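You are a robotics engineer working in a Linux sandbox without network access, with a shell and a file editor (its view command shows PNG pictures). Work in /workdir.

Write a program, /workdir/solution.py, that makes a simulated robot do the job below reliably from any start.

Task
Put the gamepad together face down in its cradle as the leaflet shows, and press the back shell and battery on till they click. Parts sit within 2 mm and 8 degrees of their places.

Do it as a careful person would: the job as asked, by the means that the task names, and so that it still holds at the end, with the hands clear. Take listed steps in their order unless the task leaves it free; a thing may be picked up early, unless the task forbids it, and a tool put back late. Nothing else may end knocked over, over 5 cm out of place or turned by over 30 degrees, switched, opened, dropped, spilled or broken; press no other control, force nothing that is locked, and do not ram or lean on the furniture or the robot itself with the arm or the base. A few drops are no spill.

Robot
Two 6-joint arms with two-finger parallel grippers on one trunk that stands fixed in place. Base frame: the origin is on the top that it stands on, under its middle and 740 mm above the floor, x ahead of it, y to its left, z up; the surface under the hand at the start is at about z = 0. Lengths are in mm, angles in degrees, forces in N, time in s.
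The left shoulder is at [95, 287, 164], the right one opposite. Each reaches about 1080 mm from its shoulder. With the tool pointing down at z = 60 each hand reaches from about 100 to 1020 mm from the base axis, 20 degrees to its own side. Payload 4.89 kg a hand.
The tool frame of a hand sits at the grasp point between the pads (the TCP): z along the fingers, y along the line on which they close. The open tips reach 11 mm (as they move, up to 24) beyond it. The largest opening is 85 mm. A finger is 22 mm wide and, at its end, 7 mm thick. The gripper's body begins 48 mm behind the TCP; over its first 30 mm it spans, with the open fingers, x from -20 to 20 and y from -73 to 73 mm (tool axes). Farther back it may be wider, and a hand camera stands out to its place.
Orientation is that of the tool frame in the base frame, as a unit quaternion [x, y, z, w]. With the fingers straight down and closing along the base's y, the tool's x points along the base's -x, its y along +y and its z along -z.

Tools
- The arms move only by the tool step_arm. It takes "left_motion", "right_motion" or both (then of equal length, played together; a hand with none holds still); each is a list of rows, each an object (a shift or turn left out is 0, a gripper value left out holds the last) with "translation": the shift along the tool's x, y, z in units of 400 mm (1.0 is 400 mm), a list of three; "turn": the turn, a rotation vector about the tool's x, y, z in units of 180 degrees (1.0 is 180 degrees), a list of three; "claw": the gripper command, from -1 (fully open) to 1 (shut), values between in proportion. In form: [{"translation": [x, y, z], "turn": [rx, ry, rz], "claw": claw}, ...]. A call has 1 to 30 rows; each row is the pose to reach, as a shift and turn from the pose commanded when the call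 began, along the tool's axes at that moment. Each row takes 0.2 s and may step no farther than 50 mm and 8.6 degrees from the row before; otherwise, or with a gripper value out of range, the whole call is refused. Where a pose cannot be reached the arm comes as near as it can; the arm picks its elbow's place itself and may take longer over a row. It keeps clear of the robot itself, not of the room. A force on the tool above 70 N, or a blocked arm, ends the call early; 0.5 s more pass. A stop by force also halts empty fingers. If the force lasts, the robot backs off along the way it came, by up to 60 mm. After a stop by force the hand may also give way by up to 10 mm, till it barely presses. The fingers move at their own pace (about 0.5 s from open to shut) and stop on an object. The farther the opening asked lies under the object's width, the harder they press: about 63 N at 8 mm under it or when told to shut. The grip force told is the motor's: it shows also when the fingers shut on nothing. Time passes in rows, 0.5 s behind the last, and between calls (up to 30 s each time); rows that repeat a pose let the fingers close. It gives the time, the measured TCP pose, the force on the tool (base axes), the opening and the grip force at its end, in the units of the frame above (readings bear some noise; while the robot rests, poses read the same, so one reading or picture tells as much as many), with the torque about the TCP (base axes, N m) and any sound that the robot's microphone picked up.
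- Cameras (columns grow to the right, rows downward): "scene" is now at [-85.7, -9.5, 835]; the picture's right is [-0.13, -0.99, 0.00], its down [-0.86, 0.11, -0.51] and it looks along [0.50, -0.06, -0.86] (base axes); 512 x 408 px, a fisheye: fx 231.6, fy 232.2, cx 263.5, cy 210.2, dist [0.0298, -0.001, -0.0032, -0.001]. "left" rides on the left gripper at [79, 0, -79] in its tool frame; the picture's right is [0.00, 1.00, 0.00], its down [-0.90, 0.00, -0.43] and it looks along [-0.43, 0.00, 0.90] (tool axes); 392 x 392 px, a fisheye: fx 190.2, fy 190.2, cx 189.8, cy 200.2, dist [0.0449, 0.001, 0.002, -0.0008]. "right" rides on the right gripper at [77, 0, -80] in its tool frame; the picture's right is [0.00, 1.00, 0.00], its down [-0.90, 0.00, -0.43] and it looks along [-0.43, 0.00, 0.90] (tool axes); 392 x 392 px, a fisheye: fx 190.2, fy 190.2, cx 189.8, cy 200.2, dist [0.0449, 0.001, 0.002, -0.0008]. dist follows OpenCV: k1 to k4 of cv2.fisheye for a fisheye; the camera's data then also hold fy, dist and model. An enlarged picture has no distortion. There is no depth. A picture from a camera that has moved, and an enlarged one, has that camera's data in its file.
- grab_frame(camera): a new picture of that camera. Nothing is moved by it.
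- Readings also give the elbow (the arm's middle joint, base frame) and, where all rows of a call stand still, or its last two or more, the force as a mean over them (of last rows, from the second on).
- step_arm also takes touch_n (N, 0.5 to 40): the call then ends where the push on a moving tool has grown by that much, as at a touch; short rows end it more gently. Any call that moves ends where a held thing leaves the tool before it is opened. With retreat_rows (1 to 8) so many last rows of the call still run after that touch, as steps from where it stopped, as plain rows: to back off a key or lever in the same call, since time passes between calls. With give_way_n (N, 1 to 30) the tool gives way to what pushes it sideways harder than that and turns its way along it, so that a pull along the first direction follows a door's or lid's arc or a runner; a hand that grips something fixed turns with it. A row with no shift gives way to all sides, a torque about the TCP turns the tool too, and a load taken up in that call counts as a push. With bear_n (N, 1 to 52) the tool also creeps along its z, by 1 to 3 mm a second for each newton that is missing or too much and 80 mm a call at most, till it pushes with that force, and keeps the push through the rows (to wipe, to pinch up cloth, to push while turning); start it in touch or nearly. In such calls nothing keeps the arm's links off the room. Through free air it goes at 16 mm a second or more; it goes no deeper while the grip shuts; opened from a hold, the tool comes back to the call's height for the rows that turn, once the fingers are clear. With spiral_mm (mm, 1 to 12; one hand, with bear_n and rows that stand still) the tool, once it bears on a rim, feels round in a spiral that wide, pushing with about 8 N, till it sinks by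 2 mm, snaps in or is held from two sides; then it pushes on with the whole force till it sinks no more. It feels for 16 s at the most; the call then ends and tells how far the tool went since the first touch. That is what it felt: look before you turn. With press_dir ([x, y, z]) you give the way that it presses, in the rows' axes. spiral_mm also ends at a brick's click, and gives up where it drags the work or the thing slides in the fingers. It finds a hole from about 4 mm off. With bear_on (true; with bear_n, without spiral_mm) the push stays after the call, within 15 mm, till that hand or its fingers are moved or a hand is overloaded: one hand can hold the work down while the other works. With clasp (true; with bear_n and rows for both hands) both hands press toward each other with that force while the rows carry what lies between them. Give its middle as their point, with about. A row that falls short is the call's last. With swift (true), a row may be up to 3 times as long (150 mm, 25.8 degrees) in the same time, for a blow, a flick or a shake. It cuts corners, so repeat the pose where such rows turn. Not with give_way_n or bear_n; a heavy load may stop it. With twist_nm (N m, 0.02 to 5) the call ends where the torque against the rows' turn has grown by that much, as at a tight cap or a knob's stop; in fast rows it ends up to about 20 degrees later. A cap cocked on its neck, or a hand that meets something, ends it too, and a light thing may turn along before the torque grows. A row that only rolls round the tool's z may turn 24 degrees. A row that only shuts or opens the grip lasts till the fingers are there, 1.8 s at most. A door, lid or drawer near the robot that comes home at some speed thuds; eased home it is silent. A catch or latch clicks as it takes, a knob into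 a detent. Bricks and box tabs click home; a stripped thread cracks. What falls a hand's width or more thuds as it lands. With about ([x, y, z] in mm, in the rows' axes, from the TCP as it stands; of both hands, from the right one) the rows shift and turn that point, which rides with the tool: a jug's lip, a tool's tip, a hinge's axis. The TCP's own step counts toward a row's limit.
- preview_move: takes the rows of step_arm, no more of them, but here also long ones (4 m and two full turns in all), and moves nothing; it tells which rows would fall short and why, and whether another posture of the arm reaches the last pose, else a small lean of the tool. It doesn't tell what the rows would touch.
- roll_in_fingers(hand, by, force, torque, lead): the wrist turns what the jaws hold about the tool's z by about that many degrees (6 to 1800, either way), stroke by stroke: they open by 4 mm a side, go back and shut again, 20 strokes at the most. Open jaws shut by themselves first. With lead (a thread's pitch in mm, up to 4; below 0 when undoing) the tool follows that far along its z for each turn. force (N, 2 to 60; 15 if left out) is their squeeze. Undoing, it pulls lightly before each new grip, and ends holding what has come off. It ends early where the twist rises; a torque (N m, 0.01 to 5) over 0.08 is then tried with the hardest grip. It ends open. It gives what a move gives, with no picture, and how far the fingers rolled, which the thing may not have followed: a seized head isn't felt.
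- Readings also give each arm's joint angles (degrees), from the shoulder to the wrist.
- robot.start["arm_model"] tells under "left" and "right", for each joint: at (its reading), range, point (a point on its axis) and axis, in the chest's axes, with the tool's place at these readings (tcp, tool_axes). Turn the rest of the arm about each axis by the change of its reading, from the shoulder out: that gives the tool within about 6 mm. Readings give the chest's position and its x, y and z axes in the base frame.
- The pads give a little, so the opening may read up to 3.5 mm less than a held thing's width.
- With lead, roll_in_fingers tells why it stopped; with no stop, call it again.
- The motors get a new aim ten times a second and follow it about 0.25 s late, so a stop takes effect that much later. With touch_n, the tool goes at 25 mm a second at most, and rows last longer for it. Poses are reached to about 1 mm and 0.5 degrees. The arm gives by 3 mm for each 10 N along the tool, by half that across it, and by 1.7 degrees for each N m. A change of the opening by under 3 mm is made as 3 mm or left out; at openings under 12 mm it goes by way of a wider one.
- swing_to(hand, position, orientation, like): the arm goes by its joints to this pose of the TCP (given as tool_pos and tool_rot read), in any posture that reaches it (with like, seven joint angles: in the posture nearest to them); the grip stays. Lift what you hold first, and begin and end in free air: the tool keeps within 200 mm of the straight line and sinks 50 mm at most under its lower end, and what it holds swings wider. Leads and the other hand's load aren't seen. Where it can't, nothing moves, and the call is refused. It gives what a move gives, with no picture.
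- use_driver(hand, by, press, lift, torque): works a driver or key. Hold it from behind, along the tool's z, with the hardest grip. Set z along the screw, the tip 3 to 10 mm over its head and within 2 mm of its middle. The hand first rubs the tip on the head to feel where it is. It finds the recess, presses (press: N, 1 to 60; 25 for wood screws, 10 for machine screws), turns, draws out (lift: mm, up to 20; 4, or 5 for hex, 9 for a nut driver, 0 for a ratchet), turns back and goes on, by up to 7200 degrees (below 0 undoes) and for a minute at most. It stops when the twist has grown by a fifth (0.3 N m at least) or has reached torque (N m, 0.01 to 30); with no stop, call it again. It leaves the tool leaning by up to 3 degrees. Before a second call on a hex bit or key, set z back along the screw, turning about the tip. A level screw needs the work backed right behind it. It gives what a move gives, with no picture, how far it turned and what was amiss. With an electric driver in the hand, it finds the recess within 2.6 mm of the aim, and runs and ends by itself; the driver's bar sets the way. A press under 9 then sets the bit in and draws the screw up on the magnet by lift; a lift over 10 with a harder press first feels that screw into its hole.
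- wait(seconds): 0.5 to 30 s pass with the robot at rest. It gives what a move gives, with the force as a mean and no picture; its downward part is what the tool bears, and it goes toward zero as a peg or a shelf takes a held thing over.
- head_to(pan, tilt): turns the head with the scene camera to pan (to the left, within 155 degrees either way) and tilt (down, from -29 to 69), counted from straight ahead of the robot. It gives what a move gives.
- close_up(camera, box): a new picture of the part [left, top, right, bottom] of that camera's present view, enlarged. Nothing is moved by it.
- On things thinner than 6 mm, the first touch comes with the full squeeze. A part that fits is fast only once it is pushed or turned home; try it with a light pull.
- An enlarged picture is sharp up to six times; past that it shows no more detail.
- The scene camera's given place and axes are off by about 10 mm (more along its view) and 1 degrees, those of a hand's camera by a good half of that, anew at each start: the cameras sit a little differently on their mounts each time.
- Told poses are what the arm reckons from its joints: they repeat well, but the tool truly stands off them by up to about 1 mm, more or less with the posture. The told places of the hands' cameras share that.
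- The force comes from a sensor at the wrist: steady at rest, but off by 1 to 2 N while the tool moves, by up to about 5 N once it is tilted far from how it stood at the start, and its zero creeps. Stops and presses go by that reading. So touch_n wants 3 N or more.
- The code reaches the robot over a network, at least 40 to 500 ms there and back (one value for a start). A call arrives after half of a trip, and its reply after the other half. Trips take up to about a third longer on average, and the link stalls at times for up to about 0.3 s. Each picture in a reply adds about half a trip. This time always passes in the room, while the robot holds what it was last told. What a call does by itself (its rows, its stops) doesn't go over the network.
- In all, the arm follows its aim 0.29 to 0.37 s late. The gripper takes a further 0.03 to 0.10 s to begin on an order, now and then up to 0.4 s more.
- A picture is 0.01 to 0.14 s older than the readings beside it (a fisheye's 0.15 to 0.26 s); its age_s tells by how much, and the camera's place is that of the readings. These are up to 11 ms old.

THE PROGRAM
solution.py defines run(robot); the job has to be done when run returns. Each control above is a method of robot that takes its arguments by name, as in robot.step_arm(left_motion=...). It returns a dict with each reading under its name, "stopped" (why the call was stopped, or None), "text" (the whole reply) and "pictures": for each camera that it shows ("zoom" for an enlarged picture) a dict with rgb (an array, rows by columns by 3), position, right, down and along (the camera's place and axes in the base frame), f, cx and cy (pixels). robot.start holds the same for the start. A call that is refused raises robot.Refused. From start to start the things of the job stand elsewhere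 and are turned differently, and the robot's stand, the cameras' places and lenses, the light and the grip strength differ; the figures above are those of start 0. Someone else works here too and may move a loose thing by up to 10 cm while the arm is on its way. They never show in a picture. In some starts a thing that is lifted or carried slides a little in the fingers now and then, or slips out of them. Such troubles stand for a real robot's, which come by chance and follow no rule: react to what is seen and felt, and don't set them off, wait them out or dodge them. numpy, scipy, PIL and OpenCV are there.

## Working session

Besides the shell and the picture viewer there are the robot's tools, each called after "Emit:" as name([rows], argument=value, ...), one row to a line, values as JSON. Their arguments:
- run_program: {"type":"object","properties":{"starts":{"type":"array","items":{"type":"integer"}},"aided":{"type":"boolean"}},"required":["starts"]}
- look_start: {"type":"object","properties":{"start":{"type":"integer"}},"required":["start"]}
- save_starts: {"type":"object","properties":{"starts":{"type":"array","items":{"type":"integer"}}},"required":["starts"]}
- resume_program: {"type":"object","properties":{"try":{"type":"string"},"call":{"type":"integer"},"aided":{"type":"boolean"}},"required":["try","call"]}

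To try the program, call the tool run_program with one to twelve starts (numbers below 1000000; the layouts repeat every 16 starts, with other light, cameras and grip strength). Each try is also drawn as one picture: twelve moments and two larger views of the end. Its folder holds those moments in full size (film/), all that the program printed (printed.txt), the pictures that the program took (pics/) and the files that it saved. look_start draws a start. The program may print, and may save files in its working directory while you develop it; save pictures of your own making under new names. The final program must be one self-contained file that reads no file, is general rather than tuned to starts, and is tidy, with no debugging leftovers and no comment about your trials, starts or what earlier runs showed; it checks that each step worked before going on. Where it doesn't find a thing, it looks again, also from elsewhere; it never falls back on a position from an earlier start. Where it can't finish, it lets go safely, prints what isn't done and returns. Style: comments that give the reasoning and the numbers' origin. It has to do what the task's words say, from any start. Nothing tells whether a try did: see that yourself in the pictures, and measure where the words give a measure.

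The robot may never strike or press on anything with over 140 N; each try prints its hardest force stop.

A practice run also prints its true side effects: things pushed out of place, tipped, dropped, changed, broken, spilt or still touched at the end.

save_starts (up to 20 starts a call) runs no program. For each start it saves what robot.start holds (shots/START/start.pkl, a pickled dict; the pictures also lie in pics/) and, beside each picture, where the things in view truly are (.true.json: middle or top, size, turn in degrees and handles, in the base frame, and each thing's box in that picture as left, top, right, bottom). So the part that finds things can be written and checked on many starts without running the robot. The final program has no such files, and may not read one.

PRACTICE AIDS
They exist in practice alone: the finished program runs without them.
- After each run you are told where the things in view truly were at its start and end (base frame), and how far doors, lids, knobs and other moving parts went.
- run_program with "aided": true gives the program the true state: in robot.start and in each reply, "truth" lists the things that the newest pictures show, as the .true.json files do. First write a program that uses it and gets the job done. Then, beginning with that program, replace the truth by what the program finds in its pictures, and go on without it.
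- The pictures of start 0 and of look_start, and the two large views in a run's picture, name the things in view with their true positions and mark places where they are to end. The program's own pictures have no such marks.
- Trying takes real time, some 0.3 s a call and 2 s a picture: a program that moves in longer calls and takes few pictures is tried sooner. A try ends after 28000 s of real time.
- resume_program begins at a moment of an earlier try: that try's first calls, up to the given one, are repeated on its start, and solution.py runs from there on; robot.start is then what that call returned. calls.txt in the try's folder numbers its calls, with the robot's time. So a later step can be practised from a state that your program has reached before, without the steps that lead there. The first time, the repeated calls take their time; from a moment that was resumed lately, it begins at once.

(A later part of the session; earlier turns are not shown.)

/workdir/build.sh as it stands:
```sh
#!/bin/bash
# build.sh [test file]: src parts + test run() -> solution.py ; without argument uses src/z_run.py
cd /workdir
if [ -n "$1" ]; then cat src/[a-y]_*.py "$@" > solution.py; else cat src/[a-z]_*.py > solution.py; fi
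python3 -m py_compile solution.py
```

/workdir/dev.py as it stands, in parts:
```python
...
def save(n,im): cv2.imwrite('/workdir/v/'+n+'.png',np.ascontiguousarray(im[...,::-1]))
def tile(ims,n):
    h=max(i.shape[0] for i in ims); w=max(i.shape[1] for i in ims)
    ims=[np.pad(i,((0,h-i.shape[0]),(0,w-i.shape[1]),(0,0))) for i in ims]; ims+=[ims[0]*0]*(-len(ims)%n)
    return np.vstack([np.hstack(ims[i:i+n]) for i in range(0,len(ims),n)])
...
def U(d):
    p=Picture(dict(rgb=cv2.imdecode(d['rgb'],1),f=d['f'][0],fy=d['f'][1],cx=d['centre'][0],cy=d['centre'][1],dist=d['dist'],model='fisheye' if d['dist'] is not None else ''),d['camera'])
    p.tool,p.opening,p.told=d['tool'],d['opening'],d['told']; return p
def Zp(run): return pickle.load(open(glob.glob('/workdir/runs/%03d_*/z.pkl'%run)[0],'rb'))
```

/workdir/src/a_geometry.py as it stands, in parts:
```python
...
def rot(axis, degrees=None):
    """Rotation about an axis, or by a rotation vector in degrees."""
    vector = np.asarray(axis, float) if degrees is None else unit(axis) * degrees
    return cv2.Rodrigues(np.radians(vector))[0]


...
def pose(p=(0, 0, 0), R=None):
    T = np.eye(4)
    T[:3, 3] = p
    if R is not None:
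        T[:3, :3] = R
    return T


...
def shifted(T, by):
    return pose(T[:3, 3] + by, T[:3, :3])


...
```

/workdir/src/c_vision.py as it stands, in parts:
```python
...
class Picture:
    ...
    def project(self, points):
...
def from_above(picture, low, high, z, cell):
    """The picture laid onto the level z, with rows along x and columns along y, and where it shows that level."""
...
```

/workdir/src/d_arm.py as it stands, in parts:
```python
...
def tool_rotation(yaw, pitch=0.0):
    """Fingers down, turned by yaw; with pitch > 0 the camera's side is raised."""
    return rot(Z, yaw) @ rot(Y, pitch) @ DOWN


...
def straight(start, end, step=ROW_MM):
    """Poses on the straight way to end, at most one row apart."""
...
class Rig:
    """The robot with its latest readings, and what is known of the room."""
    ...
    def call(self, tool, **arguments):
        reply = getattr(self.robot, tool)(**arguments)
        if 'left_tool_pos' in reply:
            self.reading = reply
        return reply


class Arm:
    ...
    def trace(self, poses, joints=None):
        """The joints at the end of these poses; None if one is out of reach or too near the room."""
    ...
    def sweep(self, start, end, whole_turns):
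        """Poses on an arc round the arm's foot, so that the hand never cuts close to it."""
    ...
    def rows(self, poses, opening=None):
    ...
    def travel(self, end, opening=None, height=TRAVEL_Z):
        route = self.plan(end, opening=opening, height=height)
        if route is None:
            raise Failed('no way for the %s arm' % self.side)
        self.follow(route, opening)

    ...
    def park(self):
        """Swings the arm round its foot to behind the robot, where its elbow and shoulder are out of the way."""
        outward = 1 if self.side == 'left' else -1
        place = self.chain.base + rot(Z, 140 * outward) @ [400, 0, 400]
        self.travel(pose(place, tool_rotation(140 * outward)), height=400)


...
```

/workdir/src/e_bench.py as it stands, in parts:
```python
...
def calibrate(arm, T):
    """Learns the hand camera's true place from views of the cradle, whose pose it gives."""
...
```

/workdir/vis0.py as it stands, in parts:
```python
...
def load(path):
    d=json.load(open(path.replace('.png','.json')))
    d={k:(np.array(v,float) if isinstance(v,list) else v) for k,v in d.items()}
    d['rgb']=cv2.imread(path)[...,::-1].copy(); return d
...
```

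Emit:
run_program(starts=[0,1,4,5,6,11,12,15], aided=true)

```text
start 0: the program ran to its end; ended at 165 s after 171 calls; force stops 0; side effects: none; picture: runs/009_start0/film.png
truly, at the start (base frame, mm): gamepad face shell middle [390.0, 195.0, 26.0], turned -90.0 degrees; cross key middle [113.0, -76.0, 6.0], turned -121.0 degrees; orange gamepad button middle [143.0, 59.0, 6.0], turned -53.0 degrees; blue gamepad button middle [137.0, 135.0, 6.0], turned 45.0 degrees; menu key strip middle [275.0, 256.0, 16.0], turned 61.0 degrees; shoulder key middle [216.0, 168.0, 15.0], turned 82.0 degrees; shoulder key middle [350.0, 310.0, 6.0], turned -176.0 degrees; small vibration motor middle [258.0, 160.0, 19.0], turned 19.0 degrees; small vibration motor middle [159.0, 98.0, 9.0], turned -62.0 degrees; rubber contact pad middle [228.0, -145.0, 21.0], turned -90.0 degrees; rubber contact pad middle [228.0, -210.0, 21.0], turned -90.0 degrees; gamepad circuit board middle [300.0, -210.0, 23.0], turned -90.0 degrees; gamepad back shell middle [395.0, -210.0, 19.0], turned -90.0 degrees; clip-on battery middle [431.0, -19.0, 17.0], turned -115.0 degrees; gamepad leaflet middle [587.0, -78.0, 133.0], turned -89.0 degrees; fuses case middle [667.0, 342.0, 32.0], turned -92.0 degrees
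truly, at the end (base frame, mm): gamepad face shell middle [390.0, 195.0, 26.0], turned -90.0 degrees; cross key middle [113.0, -76.0, 6.0], turned -121.0 degrees; menu key strip middle [275.0, 256.0, 16.0], turned 61.0 degrees; shoulder key middle [216.0, 168.0, 15.0], turned 82.0 degrees; shoulder key middle [350.0, 310.0, 6.0], turned -176.0 degrees; small vibration motor middle [258.0, 160.0, 19.0], turned 19.0 degrees; rubber contact pad middle [228.0, -145.0, 21.0], turned -90.0 degrees; rubber contact pad middle [228.0, -210.0, 21.0], turned -90.0 degrees; gamepad circuit board middle [300.0, -210.0, 23.0], turned -90.0 degrees; gamepad back shell middle [395.0, -210.0, 19.0], turned -90.0 degrees; clip-on battery middle [431.0, -19.0, 17.0], turned -115.0 degrees; gamepad leaflet middle [587.0, -78.0, 133.0], turned -89.0 degrees; gamepad kit board middle [320.0, -10.0, 10.0], turned -90.0 degrees; gamepad cradle middle [255.0, -10.0, 20.0], turned -90.0 degrees
rough [259. -12.  10.]
cradle [254.56 -10.1   10.72] 0.05 corr [-0.6 -1.9 -2.6] [0.2  0.36 0.1 ] 7
pink gamepad button [ 60. 126.   6.] 2 views
[('shoulder ', 350, 310, 90)] 11 164.6

start 1: the program ran to its end; ended at 173 s after 165 calls; force stops 0; side effects: none; picture: runs/009_start1/film.png
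truly, at the start (base frame, mm): gamepad face shell middle [390.0, 95.0, 26.0], turned -90.0 degrees; cross key middle [297.0, 201.0, 11.0], turned -65.0 degrees; pink gamepad button middle [268.0, 155.0, 16.0], turned -30.0 degrees; menu key strip middle [180.0, 106.0, 5.0], turned -100.0 degrees; shoulder key middle [350.0, 203.0, 5.0], turned -147.0 degrees; small vibration motor middle [177.0, -166.0, 9.0], turned 79.0 degrees; rubber contact pad middle [228.0, -245.0, 21.0], turned -90.0 degrees; rubber contact pad middle [228.0, -310.0, 21.0], turned -90.0 degrees; gamepad circuit board middle [300.0, -310.0, 23.0], turned -90.0 degrees; gamepad back shell middle [407.0, -300.0, 19.0], turned -91.0 degrees; clip-on battery middle [356.0, -120.0, 17.0], turned -34.0 degrees; gamepad leaflet middle [575.0, -163.0, 133.0], turned -92.0 degrees; fuses case middle [667.0, 242.0, 32.0], turned -92.0 degrees; gamepad kit board middle [320.0, -110.0, 10.0], turned -90.0 degrees; hinges case middle [657.0, -615.0, 32.0], turned -95.0 degrees; springs case middle [660.0, 410.0, 32.0], turned -87.0 degrees
truly, at the end (base frame, mm): gamepad face shell middle [390.0, 95.0, 26.0], turned -90.0 degrees; cross key middle [297.0, 201.0, 11.0], turned -65.0 degrees; pink gamepad button middle [268.0, 155.0, 16.0], turned -30.0 degrees; shoulder key middle [350.0, 203.0, 5.0], turned -147.0 degrees; rubber contact pad middle [228.0, -245.0, 21.0], turned -90.0 degrees; rubber contact pad middle [228.0, -310.0, 21.0], turned -90.0 degrees; gamepad circuit board middle [300.0, -310.0, 23.0], turned -90.0 degrees; gamepad back shell middle [407.0, -300.0, 19.0], turned -91.0 degrees; clip-on battery middle [356.0, -120.0, 17.0], turned -34.0 degrees; gamepad leaflet middle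 [575.0, -163.0, 133.0], turned -92.0 degrees; gamepad kit board middle [320.0, -110.0, 10.0], turned -90.0 degrees; gamepad cradle middle [255.0, -110.0, 20.0], turned -90.0 degrees
rough [ 255. -121.    2.]
cradle [ 254.86 -109.61   10.18] -0.0 corr [ 5.7  1.9 -7.9] [0.2 0.8 0.4] 7
[('cross key', 297, 201, 26), ('menu key ', 180, 106, 62)] 11 172.7

start 4: the program crashed; ended at 162 s after 200 calls; force stops 0; side effects: none; picture: runs/009_start4/film.png
truly, at the start (base frame, mm): gamepad face shell middle [390.0, 295.0, 26.0], turned -90.0 degrees; cross key middle [237.0, 223.0, 16.0], turned -122.0 degrees; orange gamepad button middle [140.0, 121.0, 6.0], turned 73.0 degrees; green gamepad button middle [233.0, 401.0, 7.0], turned 167.0 degrees; pink gamepad button middle [364.0, 404.0, 6.0], turned -15.0 degrees; blue gamepad button middle [132.0, 197.0, 6.0], turned -100.0 degrees; shoulder key middle [271.0, 352.0, 15.0], turned -90.0 degrees; small vibration motor middle [165.0, 315.0, 9.0], turned -92.0 degrees; small vibration motor middle [176.0, 275.0, 9.0], turned 83.0 degrees; rubber contact pad middle [228.0, -45.0, 21.0], turned -90.0 degrees; rubber contact pad middle [228.0, -110.0, 21.0], turned -90.0 degrees; gamepad circuit board middle [300.0, -110.0, 23.0], turned -90.0 degrees; gamepad back shell middle [395.0, -110.0, 19.0], turned -90.0 degrees; clip-on battery middle [422.0, 35.0, 17.0], turned 82.0 degrees; gamepad leaflet middle [614.0, 75.0, 133.0], turned -90.0 degrees; duster middle [299.0, 535.0, 23.0], its own corners [[287.0, 623.0, 25.0], [280.0, 537.0, 5.0], [260.0, 479.0, 10.0], [378.0, 536.0, 6.0]], 19% lying open
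truly, at the end (base frame, mm): gamepad face shell middle [390.0, 295.0, 26.0], turned -90.0 degrees; cross key middle [237.0, 223.0, 16.0], turned -122.0 degrees; orange gamepad button middle [140.0, 121.0, 6.0], turned 73.0 degrees; green gamepad button middle [233.0, 401.0, 7.0], turned 167.0 degrees; pink gamepad button middle [364.0, 404.0, 6.0], turned -15.0 degrees; blue gamepad button middle [132.0, 197.0, 6.0], turned -100.0 degrees; white gamepad button middle [-5.0, 214.0, 6.0], turned -81.0 degrees; menu key strip middle [14.0, 163.0, 6.0], turned -17.0 degrees; shoulder key middle [68.0, 129.0, 5.0], turned 97.0 degrees; shoulder key middle [271.0, 352.0, 15.0], turned -90.0 degrees; small vibration motor middle [165.0, 315.0, 9.0], turned -92.0 degrees; small vibration motor middle [176.0, 275.0, 9.0], turned 83.0 degrees; rubber contact pad middle [228.0, -45.0, 21.0], turned -90.0 degrees; rubber contact pad middle [228.0, -110.0, 21.0], turned -90.0 degrees; gamepad circuit board middle [300.0, -110.0, 23.0], turned -90.0 degrees; gamepad back shell middle [395.0, -110.0, 19.0], turned -90.0 degrees
rough [252.  82.  10.]
cradle [255.53  89.47  10.2 ] 0.0 corr [ 4.4  2.  -2.4] [-0.42  0.46  0.  ] 7
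green gamepad button [233. 401.   7.] 2 views
small vibration motor [165. 315.   9.] 2 views
menu key strip [ 14. 163.   6.] 2 views
[('green but', 233, 401, 80)] 11 160.9
Traceback (most recent call last):
  File "solution.py", line 961, in run
    arm.travel(pose((330,ky,300),tool_rotation(0,0)),height=300)
    ~~~~~~~~~~^^^^^^^^^^^^^^^^^^^^^^^^^^^^^^^^^^^^^^^^^^^^^^^^^^
  File "solution.py", line 774, in travel
    raise Failed('no way for the %s arm' % self.side)
<run_path>.Failed: no way for the right arm

start 5: the program ran to its end; ended at 244 s after 176 calls; force stops 0; side effects: none; picture: runs/009_start5/film.png
truly, at the start (base frame, mm): gamepad face shell middle [390.0, 195.0, 26.0], turned -90.0 degrees; cross key middle [140.0, -83.0, 6.0], turned 143.0 degrees; orange gamepad button middle [236.0, 299.0, 7.0], turned -167.0 degrees; blue gamepad button middle [277.0, 315.0, 6.0], turned 2.0 degrees; white gamepad button middle [267.0, 189.0, 16.0], turned -114.0 degrees; shoulder key middle [317.0, 127.0, 15.0], turned -103.0 degrees; small vibration motor middle [169.0, 210.0, 7.0], turned -88.0 degrees; small vibration motor middle [234.0, 224.0, 19.0], turned 55.0 degrees; rubber contact pad middle [228.0, -145.0, 21.0], turned -90.0 degrees; rubber contact pad middle [228.0, -210.0, 21.0], turned -90.0 degrees; gamepad circuit board middle [300.0, -210.0, 23.0], turned -90.0 degrees; gamepad back shell middle [395.0, -210.0, 19.0], turned -90.0 degrees; clip-on battery middle [374.0, 70.0, 17.0], turned -83.0 degrees; gamepad leaflet middle [585.0, 11.0, 133.0], turned -86.0 degrees; fuses case middle [667.0, 342.0, 32.0], turned -92.0 degrees; springs case middle [660.0, 510.0, 32.0], turned -87.0 degrees
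truly, at the end (base frame, mm): gamepad face shell middle [390.0, 195.0, 26.0], turned -90.0 degrees; cross key middle [140.0, -83.0, 6.0], turned 143.0 degrees; orange gamepad button middle [236.0, 299.0, 7.0], turned -167.0 degrees; blue gamepad button middle [277.0, 315.0, 6.0], turned 2.0 degrees; white gamepad button middle [267.0, 189.0, 16.0], turned -114.0 degrees; shoulder key middle [317.0, 127.0, 15.0], turned -103.0 degrees; small vibration motor middle [234.0, 224.0, 19.0], turned 55.0 degrees; rubber contact pad middle [228.0, -145.0, 21.0], turned -90.0 degrees; rubber contact pad middle [228.0, -210.0, 21.0], turned -90.0 degrees; gamepad circuit board middle [300.0, -210.0, 23.0], turned -90.0 degrees; gamepad back shell middle [395.0, -210.0, 19.0], turned -90.0 degrees; clip-on battery middle [374.0, 70.0, 17.0], turned -83.0 degrees; gamepad leaflet middle [585.0, 11.0, 133.0], turned -86.0 degrees; gamepad kit board middle [320.0, -10.0, 10.0], turned -90.0 degrees; gamepad cradle middle [255.0, -10.0, 20.0], turned -90.0 degrees
rough [259. -12.  10.]
cradle [255.07  -9.89  10.03] 0.01 corr [ 1.4 -3.7 -3.5] [-0.3   0.1   0.26] 7
[('orange bu', 236, 299, 80), ('small vib', 169, 210, 90)] 11 242.9

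start 6: the program ran to its end; ended at 221 s after 187 calls; force stops 0; side effects: none; picture: runs/009_start6/film.png
truly, at the start (base frame, mm): gamepad face shell middle [432.0, 109.0, 23.0], turned -95.0 degrees; cross key middle [58.0, -110.0, 6.0], turned 174.0 degrees; orange gamepad button middle [190.0, 228.0, 6.0], turned 105.0 degrees; green gamepad button middle [352.0, 116.0, 16.0], turned -127.0 degrees; pink gamepad button middle [218.0, 128.0, 16.0], turned 88.0 degrees; white gamepad button middle [338.0, 184.0, 16.0], turned -170.0 degrees; menu key strip middle [295.0, 138.0, 16.0], turned 98.0 degrees; shoulder key middle [277.0, 205.0, 5.0], turned -166.0 degrees; small vibration motor middle [169.0, 153.0, 9.0], turned 139.0 degrees; small vibration motor middle [264.0, 154.0, 19.0], turned 110.0 degrees; rubber contact pad middle [228.0, -245.0, 21.0], turned -90.0 degrees; rubber contact pad middle [228.0, -310.0, 21.0], turned -90.0 degrees; gamepad circuit board middle [300.0, -310.0, 23.0], turned -90.0 degrees; gamepad back shell middle [395.0, -310.0, 19.0], turned -90.0 degrees; clip-on battery middle [442.0, -85.0, 17.0], turned -173.0 degrees; fuses case middle [667.0, 242.0, 32.0], turned -92.0 degrees
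truly, at the end (base frame, mm): gamepad face shell middle [432.0, 109.0, 23.0], turned -95.0 degrees; cross key middle [58.0, -110.0, 6.0], turned 174.0 degrees; orange gamepad button middle [190.0, 228.0, 6.0], turned 105.0 degrees; green gamepad button middle [352.0, 116.0, 16.0], turned -127.0 degrees; pink gamepad button middle [218.0, 128.0, 16.0], turned 88.0 degrees; white gamepad button middle [338.0, 184.0, 16.0], turned -170.0 degrees; menu key strip middle [295.0, 138.0, 16.0], turned 98.0 degrees; shoulder key middle [277.0, 205.0, 5.0], turned -166.0 degrees; small vibration motor middle [264.0, 154.0, 19.0], turned 110.0 degrees; rubber contact pad middle [228.0, -245.0, 21.0], turned -90.0 degrees; rubber contact pad middle [228.0, -310.0, 21.0], turned -90.0 degrees; gamepad circuit board middle [300.0, -310.0, 23.0], turned -90.0 degrees; gamepad back shell middle [395.0, -310.0, 19.0], turned -90.0 degrees; clip-on battery middle [442.0, -85.0, 17.0], turned -173.0 degrees; gamepad leaflet middle [608.0, -88.0, 133.0], turned -92.0 degrees; gamepad kit board middle [320.0, -110.0, 10.0], turned -90.0 degrees
rough [ 255. -118.   10.]
cradle [ 254.88 -110.1    10.29] 0.14 corr [ 5.4  1.5 -0.3] [ 0.38  0.6  -0.36] 7
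orange gamepad button [190. 228.   6.] 2 views
shoulder key [56. 96.  5.] 2 views
[('face shel', 432, 109, 10), ('orange bu', 190, 228, 180)] 11 220.8

start 11: the program crashed; ended at 185 s after 150 calls; force stops 0; side effects: none; picture: runs/009_start11/film.png
truly, at the start (base frame, mm): gamepad face shell middle [402.0, 126.0, 26.0], turned -79.0 degrees; cross key middle [240.0, 209.0, 16.0], turned -97.0 degrees; orange gamepad button middle [121.0, -68.0, 6.0], turned -82.0 degrees; green gamepad button middle [118.0, 115.0, 6.0], turned 48.0 degrees; pink gamepad button middle [341.0, 268.0, 6.0], turned -57.0 degrees; blue gamepad button middle [176.0, 88.0, 6.0], turned 158.0 degrees; white gamepad button middle [300.0, 70.0, 16.0], turned 65.0 degrees; menu key strip middle [117.0, 214.0, 6.0], turned 104.0 degrees; shoulder key middle [201.0, 264.0, 5.0], turned 30.0 degrees; shoulder key middle [179.0, 215.0, 11.0], turned -2.0 degrees; small vibration motor middle [340.0, 228.0, 19.0], turned -178.0 degrees; small vibration motor middle [155.0, 279.0, 9.0], turned -6.0 degrees; rubber contact pad middle [228.0, -195.0, 21.0], turned -90.0 degrees; rubber contact pad middle [228.0, -260.0, 21.0], turned -90.0 degrees; gamepad circuit board middle [300.0, -260.0, 23.0], turned -90.0 degrees; gamepad back shell middle [395.0, -260.0, 19.0], turned -90.0 degrees
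truly, at the end (base frame, mm): gamepad face shell middle [402.0, 126.0, 26.0], turned -79.0 degrees; cross key middle [240.0, 209.0, 16.0], turned -97.0 degrees; orange gamepad button middle [121.0, -68.0, 6.0], turned -82.0 degrees; green gamepad button middle [118.0, 115.0, 6.0], turned 48.0 degrees; pink gamepad button middle [341.0, 268.0, 6.0], turned -57.0 degrees; blue gamepad button middle [176.0, 88.0, 6.0], turned 158.0 degrees; white gamepad button middle [300.0, 70.0, 16.0], turned 65.0 degrees; menu key strip middle [117.0, 214.0, 6.0], turned 104.0 degrees; shoulder key middle [201.0, 264.0, 5.0], turned 30.0 degrees; shoulder key middle [179.0, 215.0, 11.0], turned -2.0 degrees; small vibration motor middle [340.0, 228.0, 19.0], turned -178.0 degrees; small vibration motor middle [155.0, 279.0, 9.0], turned -6.0 degrees; rubber contact pad middle [228.0, -195.0, 21.0], turned -90.0 degrees; rubber contact pad middle [228.0, -260.0, 21.0], turned -90.0 degrees; gamepad circuit board middle [300.0, -260.0, 23.0], turned -90.0 degrees; gamepad back shell middle [395.0, -260.0, 19.0], turned -90.0 degrees
rough [248. -61.  10.]
cradle [254.81 -58.99  10.55] 0.12 corr [1.6 5.9 0.2] [-0.05  0.14  0.05] 7
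[('shoulder ', 179, 215, 20)] 11 184.1
Traceback (most recent call last):
  File "solution.py", line 961, in run
    arm.travel(pose((330,ky,300),tool_rotation(0,0)),height=300)
    ~~~~~~~~~~^^^^^^^^^^^^^^^^^^^^^^^^^^^^^^^^^^^^^^^^^^^^^^^^^^
  File "solution.py", line 774, in travel
    raise Failed('no way for the %s arm' % self.side)
<run_path>.Failed: no way for the right arm

start 12: the program ran to its end; ended at 174 s after 173 calls; force stops 0; side effects: none; picture: runs/009_start12/film.png
truly, at the start (base frame, mm): gamepad face shell middle [390.0, 195.0, 26.0], turned -90.0 degrees; green gamepad button middle [289.0, 255.0, 16.0], turned -98.0 degrees; shoulder key middle [361.0, 307.0, 9.0], turned -101.0 degrees; small vibration motor middle [263.0, 312.0, 7.0], turned 1.0 degrees; small vibration motor middle [216.0, 138.0, 19.0], turned -55.0 degrees; rubber contact pad middle [228.0, -145.0, 21.0], turned -90.0 degrees; rubber contact pad middle [228.0, -210.0, 21.0], turned -90.0 degrees; gamepad circuit board middle [300.0, -210.0, 23.0], turned -90.0 degrees; gamepad back shell middle [395.0, -210.0, 19.0], turned -90.0 degrees; clip-on battery middle [392.0, 31.0, 17.0], turned -86.0 degrees; gamepad leaflet middle [599.0, -105.0, 133.0], turned -86.0 degrees; springs case middle [660.0, 510.0, 32.0], turned -87.0 degrees; fuses case middle [667.0, 342.0, 32.0], turned -92.0 degrees; gamepad kit board middle [320.0, -10.0, 10.0], turned -90.0 degrees; gamepad cradle middle [255.0, -10.0, 20.0], turned -90.0 degrees; duster middle [299.0, 435.0, 23.0], its own corners [[287.0, 523.0, 25.0], [280.0, 437.0, 5.0], [260.0, 379.0, 10.0], [378.0, 436.0, 6.0]], 19% lying open
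truly, at the end (base frame, mm): gamepad face shell middle [390.0, 195.0, 26.0], turned -90.0 degrees; cross key middle [118.0, 284.0, 6.0], turned 53.0 degrees; green gamepad button middle [289.0, 255.0, 16.0], turned -98.0 degrees; shoulder key middle [361.0, 307.0, 9.0], turned -101.0 degrees; small vibration motor middle [263.0, 312.0, 7.0], turned 1.0 degrees; small vibration motor middle [216.0, 138.0, 19.0], turned -55.0 degrees; rubber contact pad middle [228.0, -145.0, 21.0], turned -90.0 degrees; rubber contact pad middle [228.0, -210.0, 21.0], turned -90.0 degrees; gamepad circuit board middle [300.0, -210.0, 23.0], turned -90.0 degrees; gamepad back shell middle [395.0, -210.0, 19.0], turned -90.0 degrees; clip-on battery middle [392.0, 31.0, 17.0], turned -86.0 degrees; gamepad leaflet middle [599.0, -105.0, 133.0], turned -86.0 degrees; gamepad kit board middle [320.0, -10.0, 10.0], turned -90.0 degrees; gamepad cradle middle [255.0, -10.0, 20.0], turned -90.0 degrees
rough [249.  -7.  10.]
cradle [255.36 -10.15  10.18] 0.07 corr [-2.1  4.2 -1.5] [-0.33 -0.12 -0.04] 7
cross key [118. 284.   6.] 2 views
[('shoulder ', 361, 307, 16), ('small vib', 263, 312, 90), ('white but', 182, 230, 80)] 11 173.4

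start 15: the program crashed; ended at 177 s after 171 calls; force stops 0; side effects: none; picture: runs/009_start15/film.png
truly, at the start (base frame, mm): gamepad face shell middle [386.0, 123.0, 26.0], turned 94.0 degrees; pink gamepad button middle [176.0, 95.0, 6.0], turned 140.0 degrees; blue gamepad button middle [358.0, 318.0, 6.0], turned -150.0 degrees; white gamepad button middle [291.0, 132.0, 16.0], turned -132.0 degrees; shoulder key middle [181.0, 166.0, 6.0], turned 91.0 degrees; small vibration motor middle [322.0, 245.0, 19.0], turned -19.0 degrees; small vibration motor middle [295.0, 285.0, 19.0], turned 53.0 degrees; rubber contact pad middle [228.0, -145.0, 21.0], turned -90.0 degrees; rubber contact pad middle [228.0, -210.0, 21.0], turned -90.0 degrees; gamepad circuit board middle [300.0, -210.0, 23.0], turned -90.0 degrees; gamepad back shell middle [395.0, -210.0, 19.0], turned -90.0 degrees; clip-on battery middle [370.0, -34.0, 17.0], turned -108.0 degrees; fuses case middle [667.0, 342.0, 32.0], turned -92.0 degrees; springs case middle [660.0, 510.0, 32.0], turned -87.0 degrees; gamepad leaflet middle [610.0, 33.0, 133.0], turned -89.0 degrees; gamepad kit board middle [320.0, -10.0, 10.0], turned -90.0 degrees
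truly, at the end (base frame, mm): gamepad face shell middle [386.0, 123.0, 26.0], turned 94.0 degrees; orange gamepad button middle [99.0, -10.0, 6.0], turned -69.0 degrees; green gamepad button middle [112.0, 134.0, 6.0], turned 53.0 degrees; pink gamepad button middle [176.0, 95.0, 6.0], turned 140.0 degrees; blue gamepad button middle [358.0, 318.0, 6.0], turned -150.0 degrees; white gamepad button middle [291.0, 132.0, 16.0], turned -132.0 degrees; menu key strip middle [80.0, 58.0, 6.0], turned 175.0 degrees; shoulder key middle [181.0, 166.0, 6.0], turned 91.0 degrees; shoulder key middle [114.0, -68.0, 5.0], turned 112.0 degrees; small vibration motor middle [322.0, 245.0, 19.0], turned -19.0 degrees; small vibration motor middle [295.0, 285.0, 19.0], turned 53.0 degrees; rubber contact pad middle [228.0, -145.0, 21.0], turned -90.0 degrees; gamepad circuit board middle [300.0, -210.0, 23.0], turned -90.0 degrees; gamepad back shell middle [395.0, -210.0, 19.0], turned -90.0 degrees; clip-on battery middle [370.0, -34.0, 17.0], turned -108.0 degrees; gamepad cradle middle [255.0, -10.0, 20.0], turned -90.0 degrees
rough [255. -14.  26.]
cradle [255.54  -9.9   10.25] 0.12 corr [ 4.4 -0.9 10.5] [0.09 0.16 0.1 ] 7
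[('face shel', 386, 123, 4), ('shoulder ', 181, 166, 90)] 11 176.3
Traceback (most recent call last):
  File "solution.py", line 961, in run
    arm.travel(pose((330,ky,300),tool_rotation(0,0)),height=300)
    ~~~~~~~~~~^^^^^^^^^^^^^^^^^^^^^^^^^^^^^^^^^^^^^^^^^^^^^^^^^^
  File "solution.py", line 774, in travel
    raise Failed('no way for the %s arm' % self.side)
<run_path>.Failed: no way for the right arm
```

```bash
cd /workdir && cat >> dev.py <<'E'
def Zs(run): return {int(f.split('start')[1].split('/')[0]):pickle.load(open(f,'rb')) for f in glob.glob('/workdir/runs/%03d_*/z.pkl'%run)}
E
python3 - <<'E'
from dev import *
z=Zs(9); z[3]=Zp(8)
save('a',tile([cv2.resize(U(v['leaflet'][0]).rgb[::-1,::-1],None,fx=1.5,fy=1.5,interpolation=cv2.INTER_CUBIC) for k,v in sorted(z.items()) if 'leaflet' in v],3))
ims=[]
for k,v in sorted(z.items()):
    for t,ps in v['close']:
        if t.get('tilt'):
            for d in ps[:2]:
                im=U(d).rgb[::-1,::-1][66:-66,66:-66].copy(); cv2.putText(im,'%d %d'%(k,t['tilt']),(3,15),0,.5,(255,255,0)); ims.append(im)
save('b',tile(ims,7))
E
```

```text
(no output)
```

View /workdir/v/a.png

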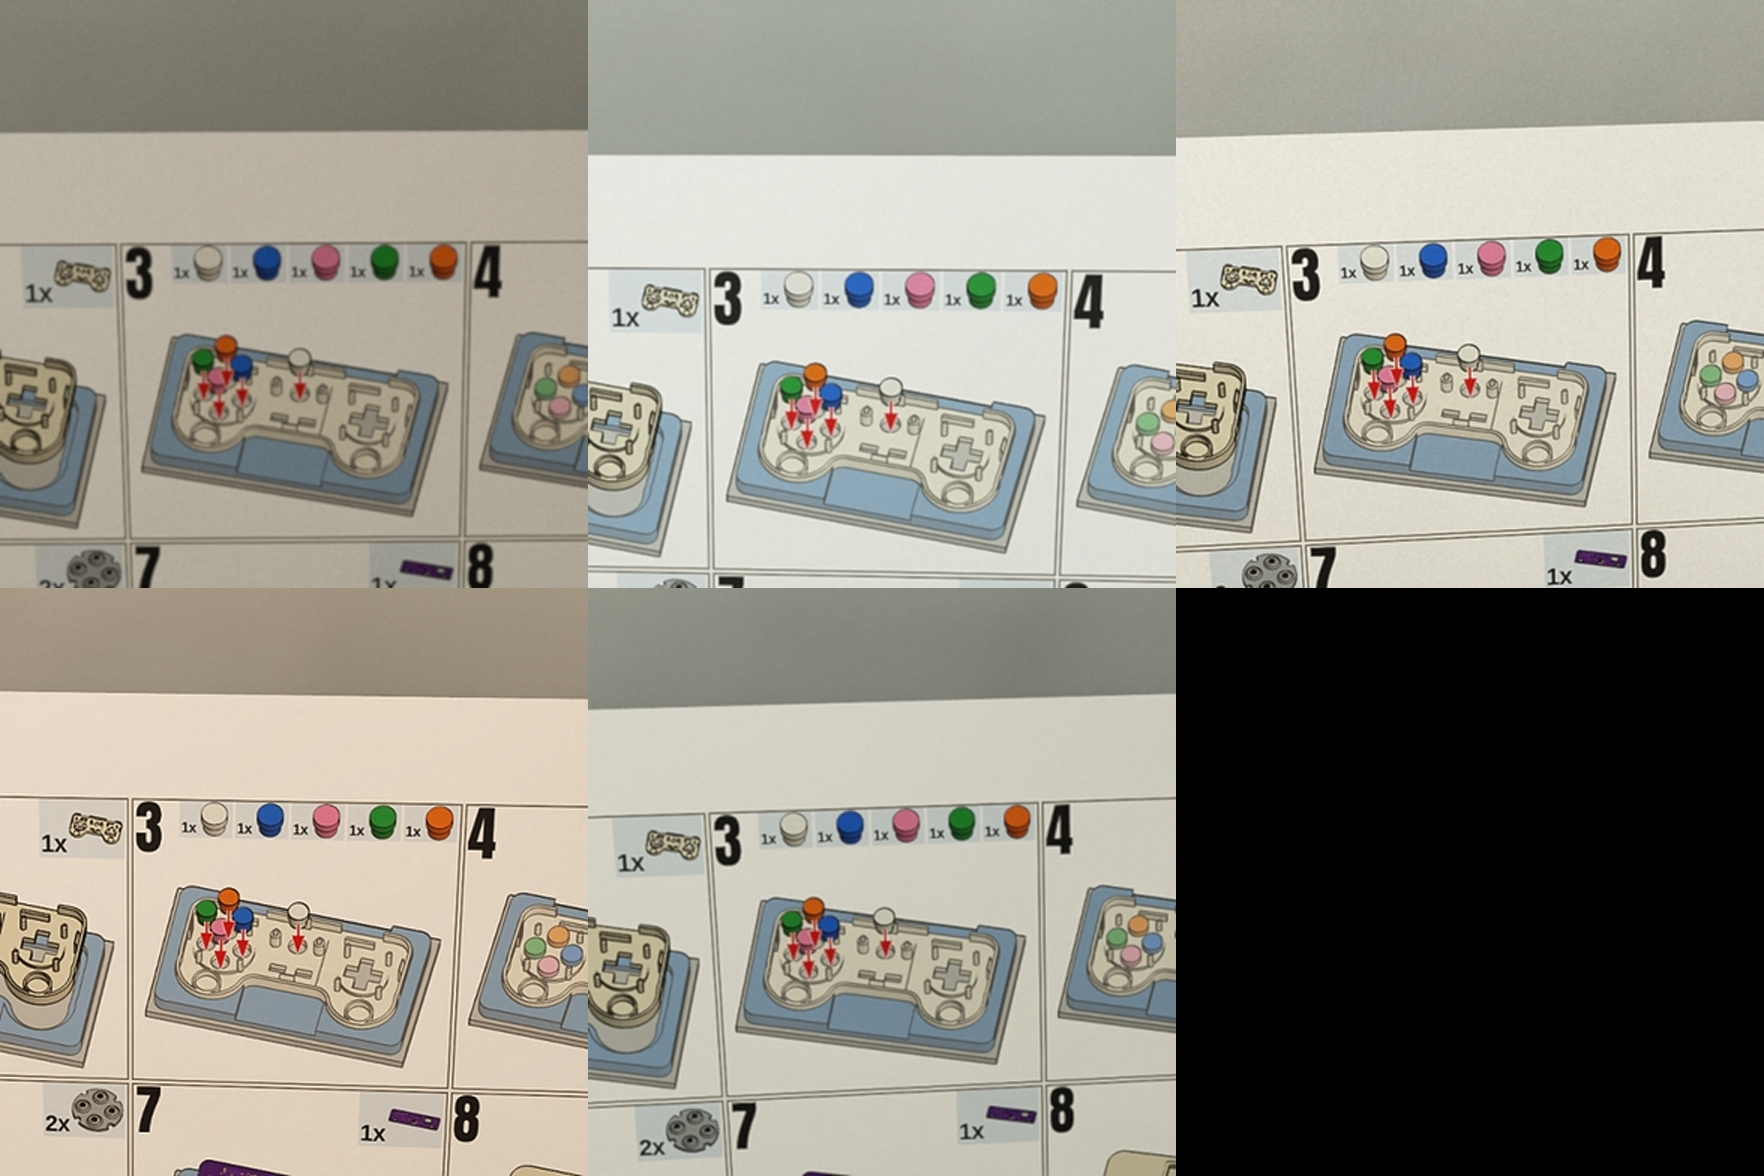

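View /workdir/v/b.png

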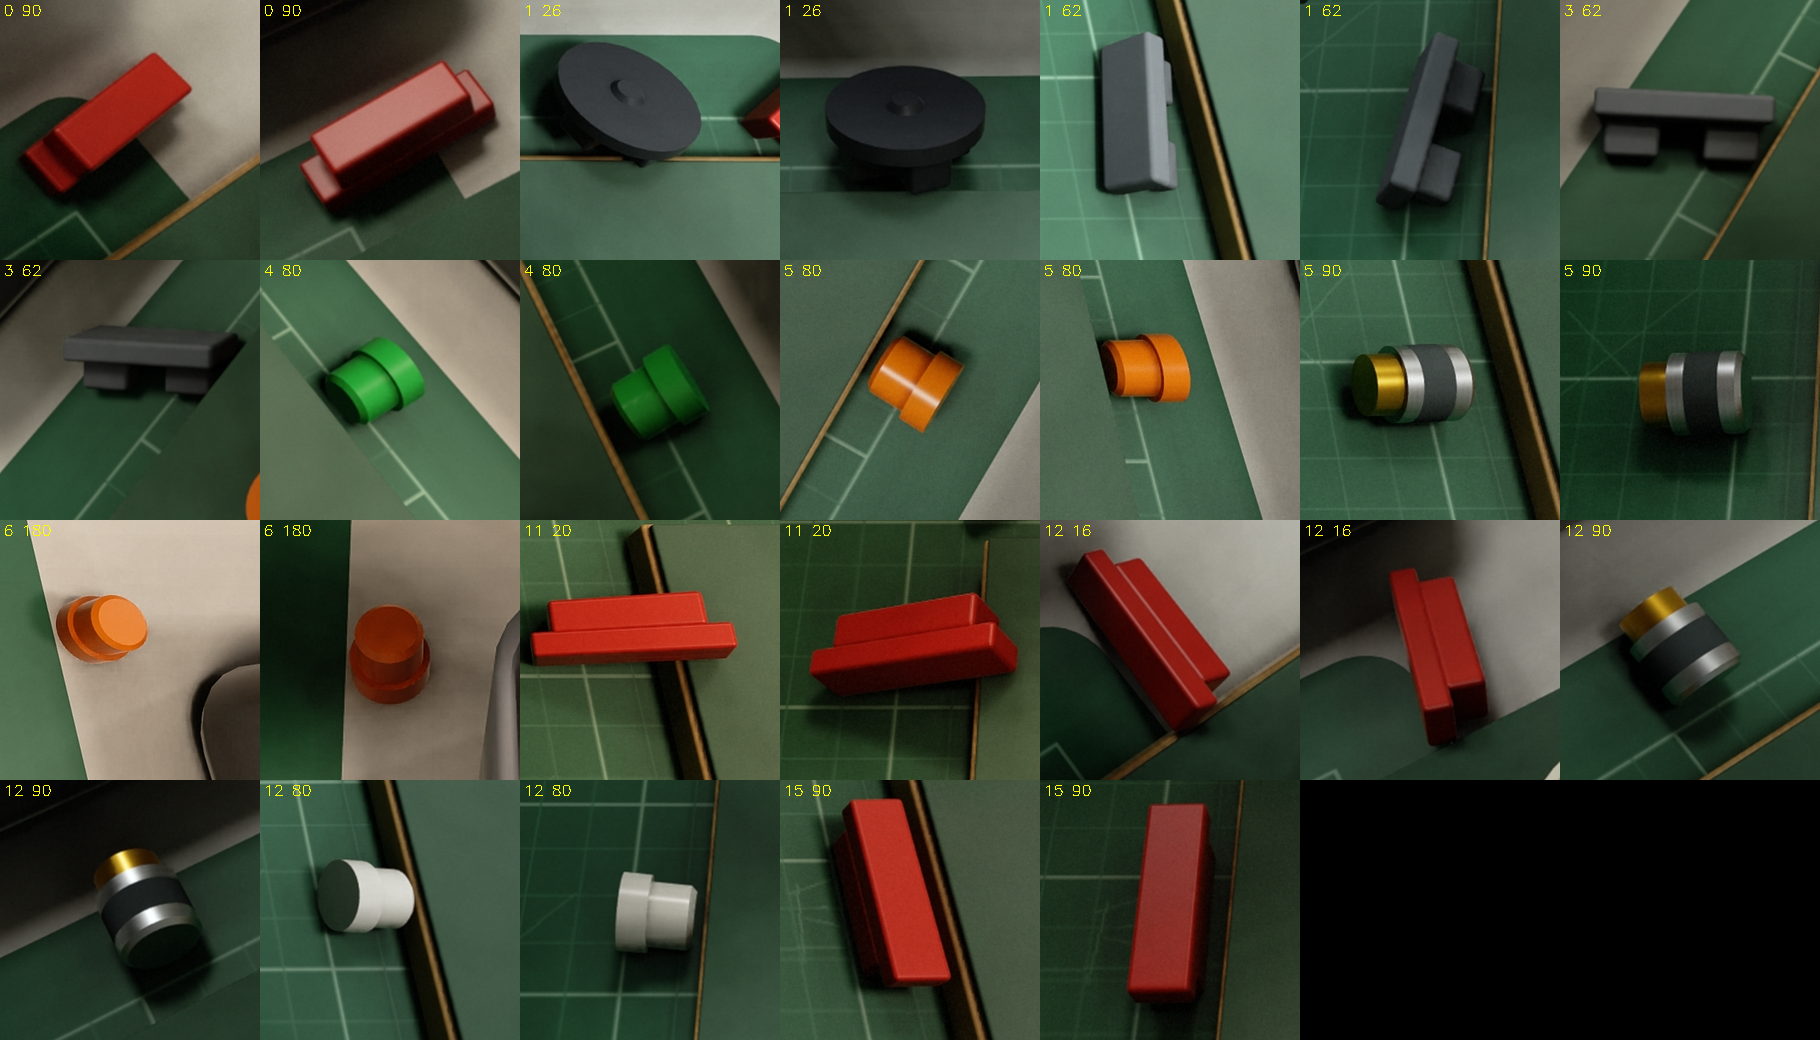

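```bash
cd /workdir
python3 - <<'E'
from dev import *
z=Zs(9); z[3]=Zp(8)
ims=[]
for k in (0,1,3,4,6,12):
    v=z[k]; ky=v['cradle'][1,3]
    low,high=(-60,ky-340),(490,ky+400)
    x,y=np.meshgrid(np.arange(low[0],high[0],1.),np.arange(low[1],high[1],1.),indexing='ij')
    h=np.where((abs(x-320)<130)&(abs(y-ky)<300),10.,0)
    acc=np.zeros(x.shape+(3,)); best=np.full(x.shape,1e9)
    for d in v['survey']:
        p=U(d); im,ok=from_above(p,low,high,h+5,1.)
        px=p.project(np.stack([x,y,h],-1)); c=np.abs(px-196).max(-1); c[~ok]=1e9
        m=c<best; acc[m]=im[m]; best[m]=c[m]
    ims.append(acc.astype(np.uint8)[::-1,::-1])
save('a',tile(ims,2))
E
```

```text
(no output)
```

View /workdir/v/a.png

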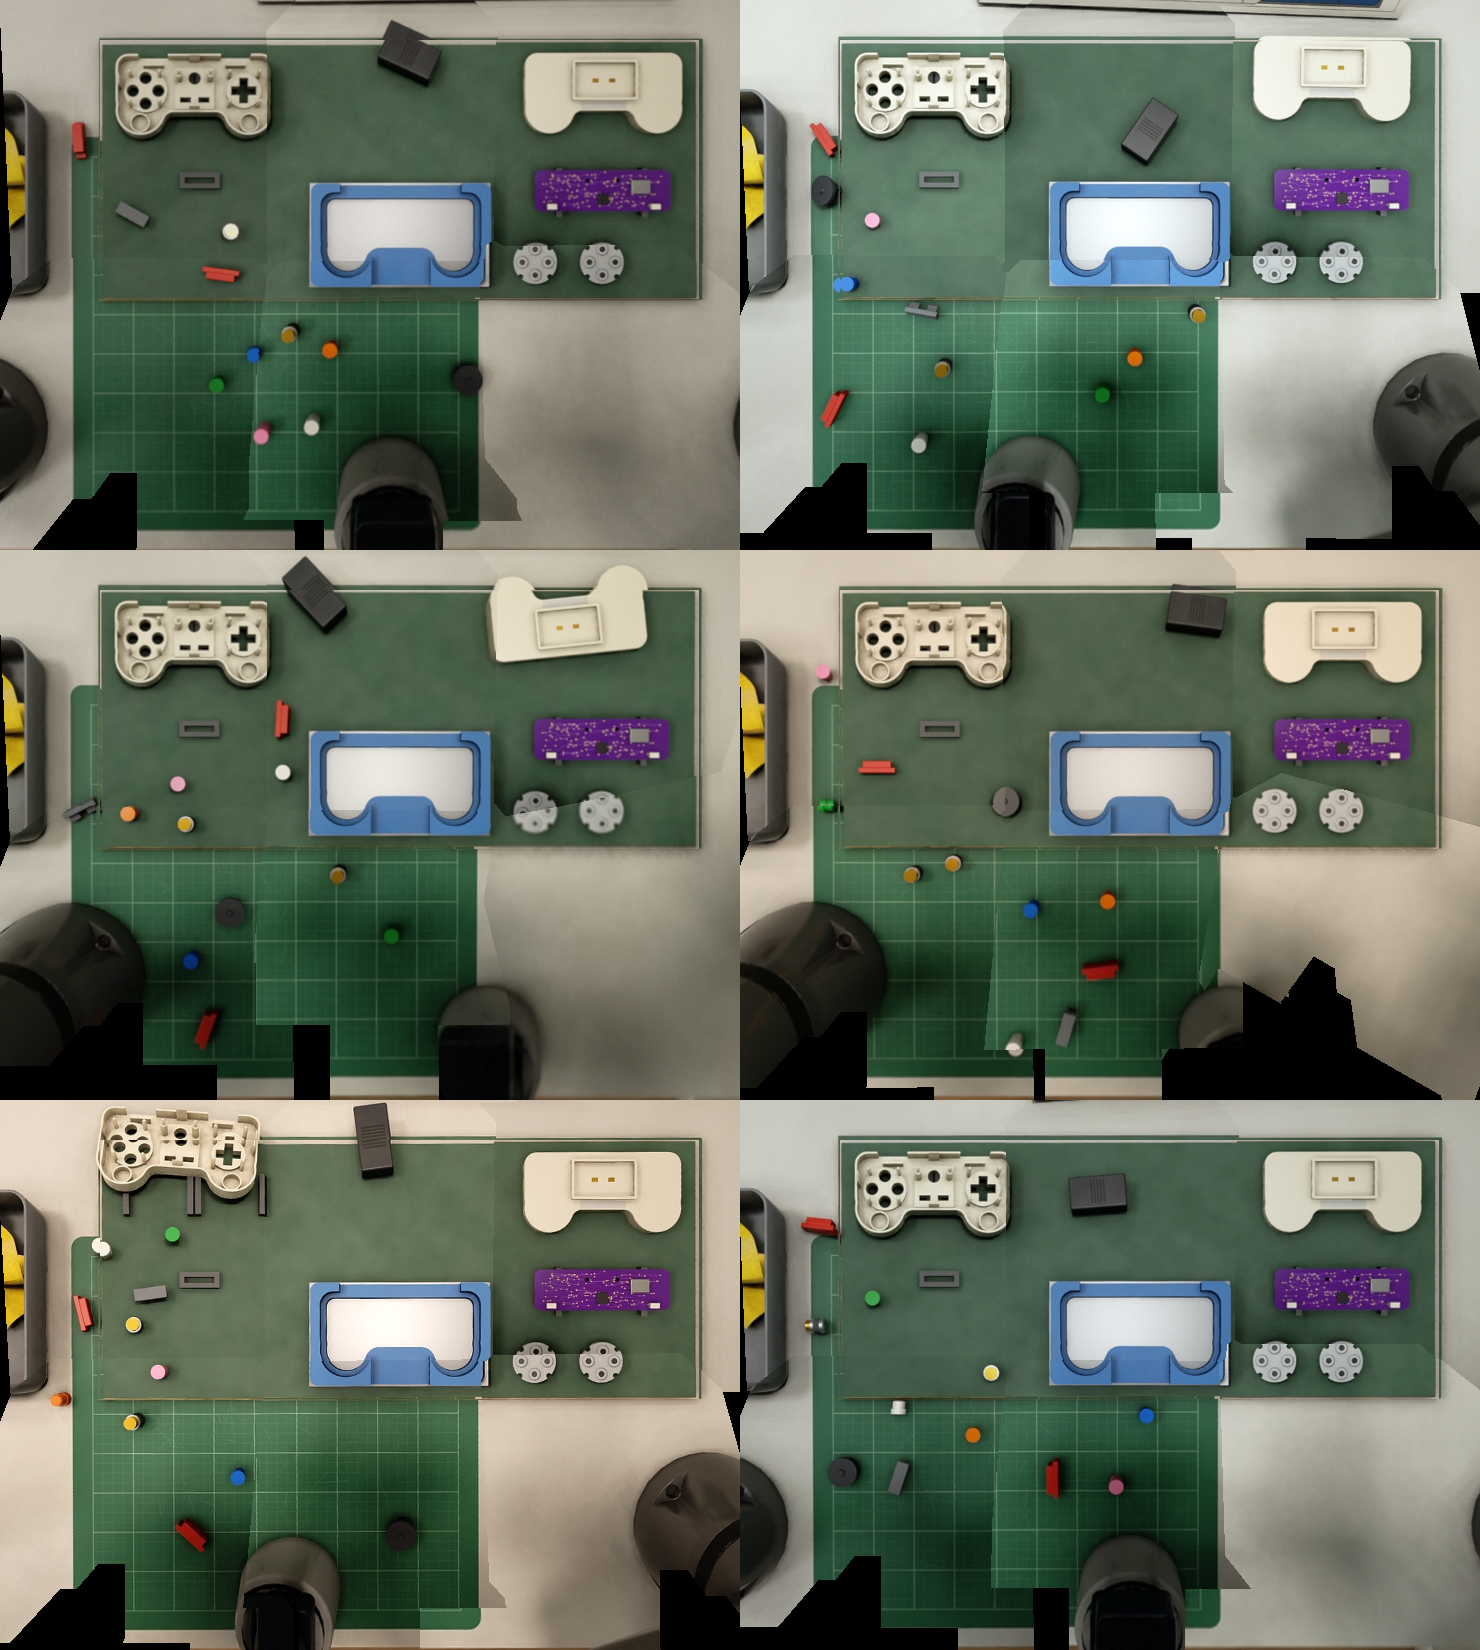

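```bash
cd /workdir && cat > t_reach.py <<'E'

import pickle, time
def run(robot):
    rig=Rig(robot); rig.wall_y=-540; out=[]
    def probe(arm,spots,leans):
        for x,y in spots:
            s=''
            for lean in leans:
              for yaw in range(0,360,45):
                # lean: (degrees, azimuth toward which the wrist leans)
                R=rot(rot(Z,lean[1])@Y,lean[0])@tool_rotation(yaw)
                end=pose(np.array([x,y,10.])-R[:,2]*24,R); over=shifted(end,Z*60); via=shifted(over,X*max(0,230-x))
                res='-'; q=None
                for turns in (0,1,-1):
                    route=arm.sweep(arm.pose,via,turns)+straight(via,over)+straight(over,end)
                    q=arm.trace(route)
                    if q is not None: break
                txt=''
                if q is not None:
                    poses=route[::-2][::-1][-30:]
                    txt=rig.call('preview_move',**{arm.side+'_motion':arm.rows(poses,30)})['text']
                    res='#' if 'fall short' not in txt else 'o' if 'other arm' in txt else 'b' if 'body' in txt else 's'
                s+=res; out.append((arm.side,end,q,res,txt))
              s+=' '
            print(arm.side[0],x,y,s)
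    rig.left.park()
    rig.right.travel(pose((300,100,110),tool_rotation(90)),30)
    spots=[(-5,214),(14,163),(12,283),(81,296),(122,306),(165,315),(174,353),(228,406),(364,404),(49,129),(87,-21),(58,-110),(-20,130),(20,-110),(228,-310)]
    probe(rig.right,spots,[(0,0),(15,-45)])
    rig.right.travel(pose((420,-350,300),tool_rotation(0)))
    rig.left.travel(pose((330,200,130),tool_rotation(-45)),30,height=400)
    probe(rig.left,spots[:-1]+[(255,-110)],[(0,0)])
    pickle.dump(out,open('z.pkl','wb'))
E
./build.sh t_reach.py
```

```text
(no output)
```

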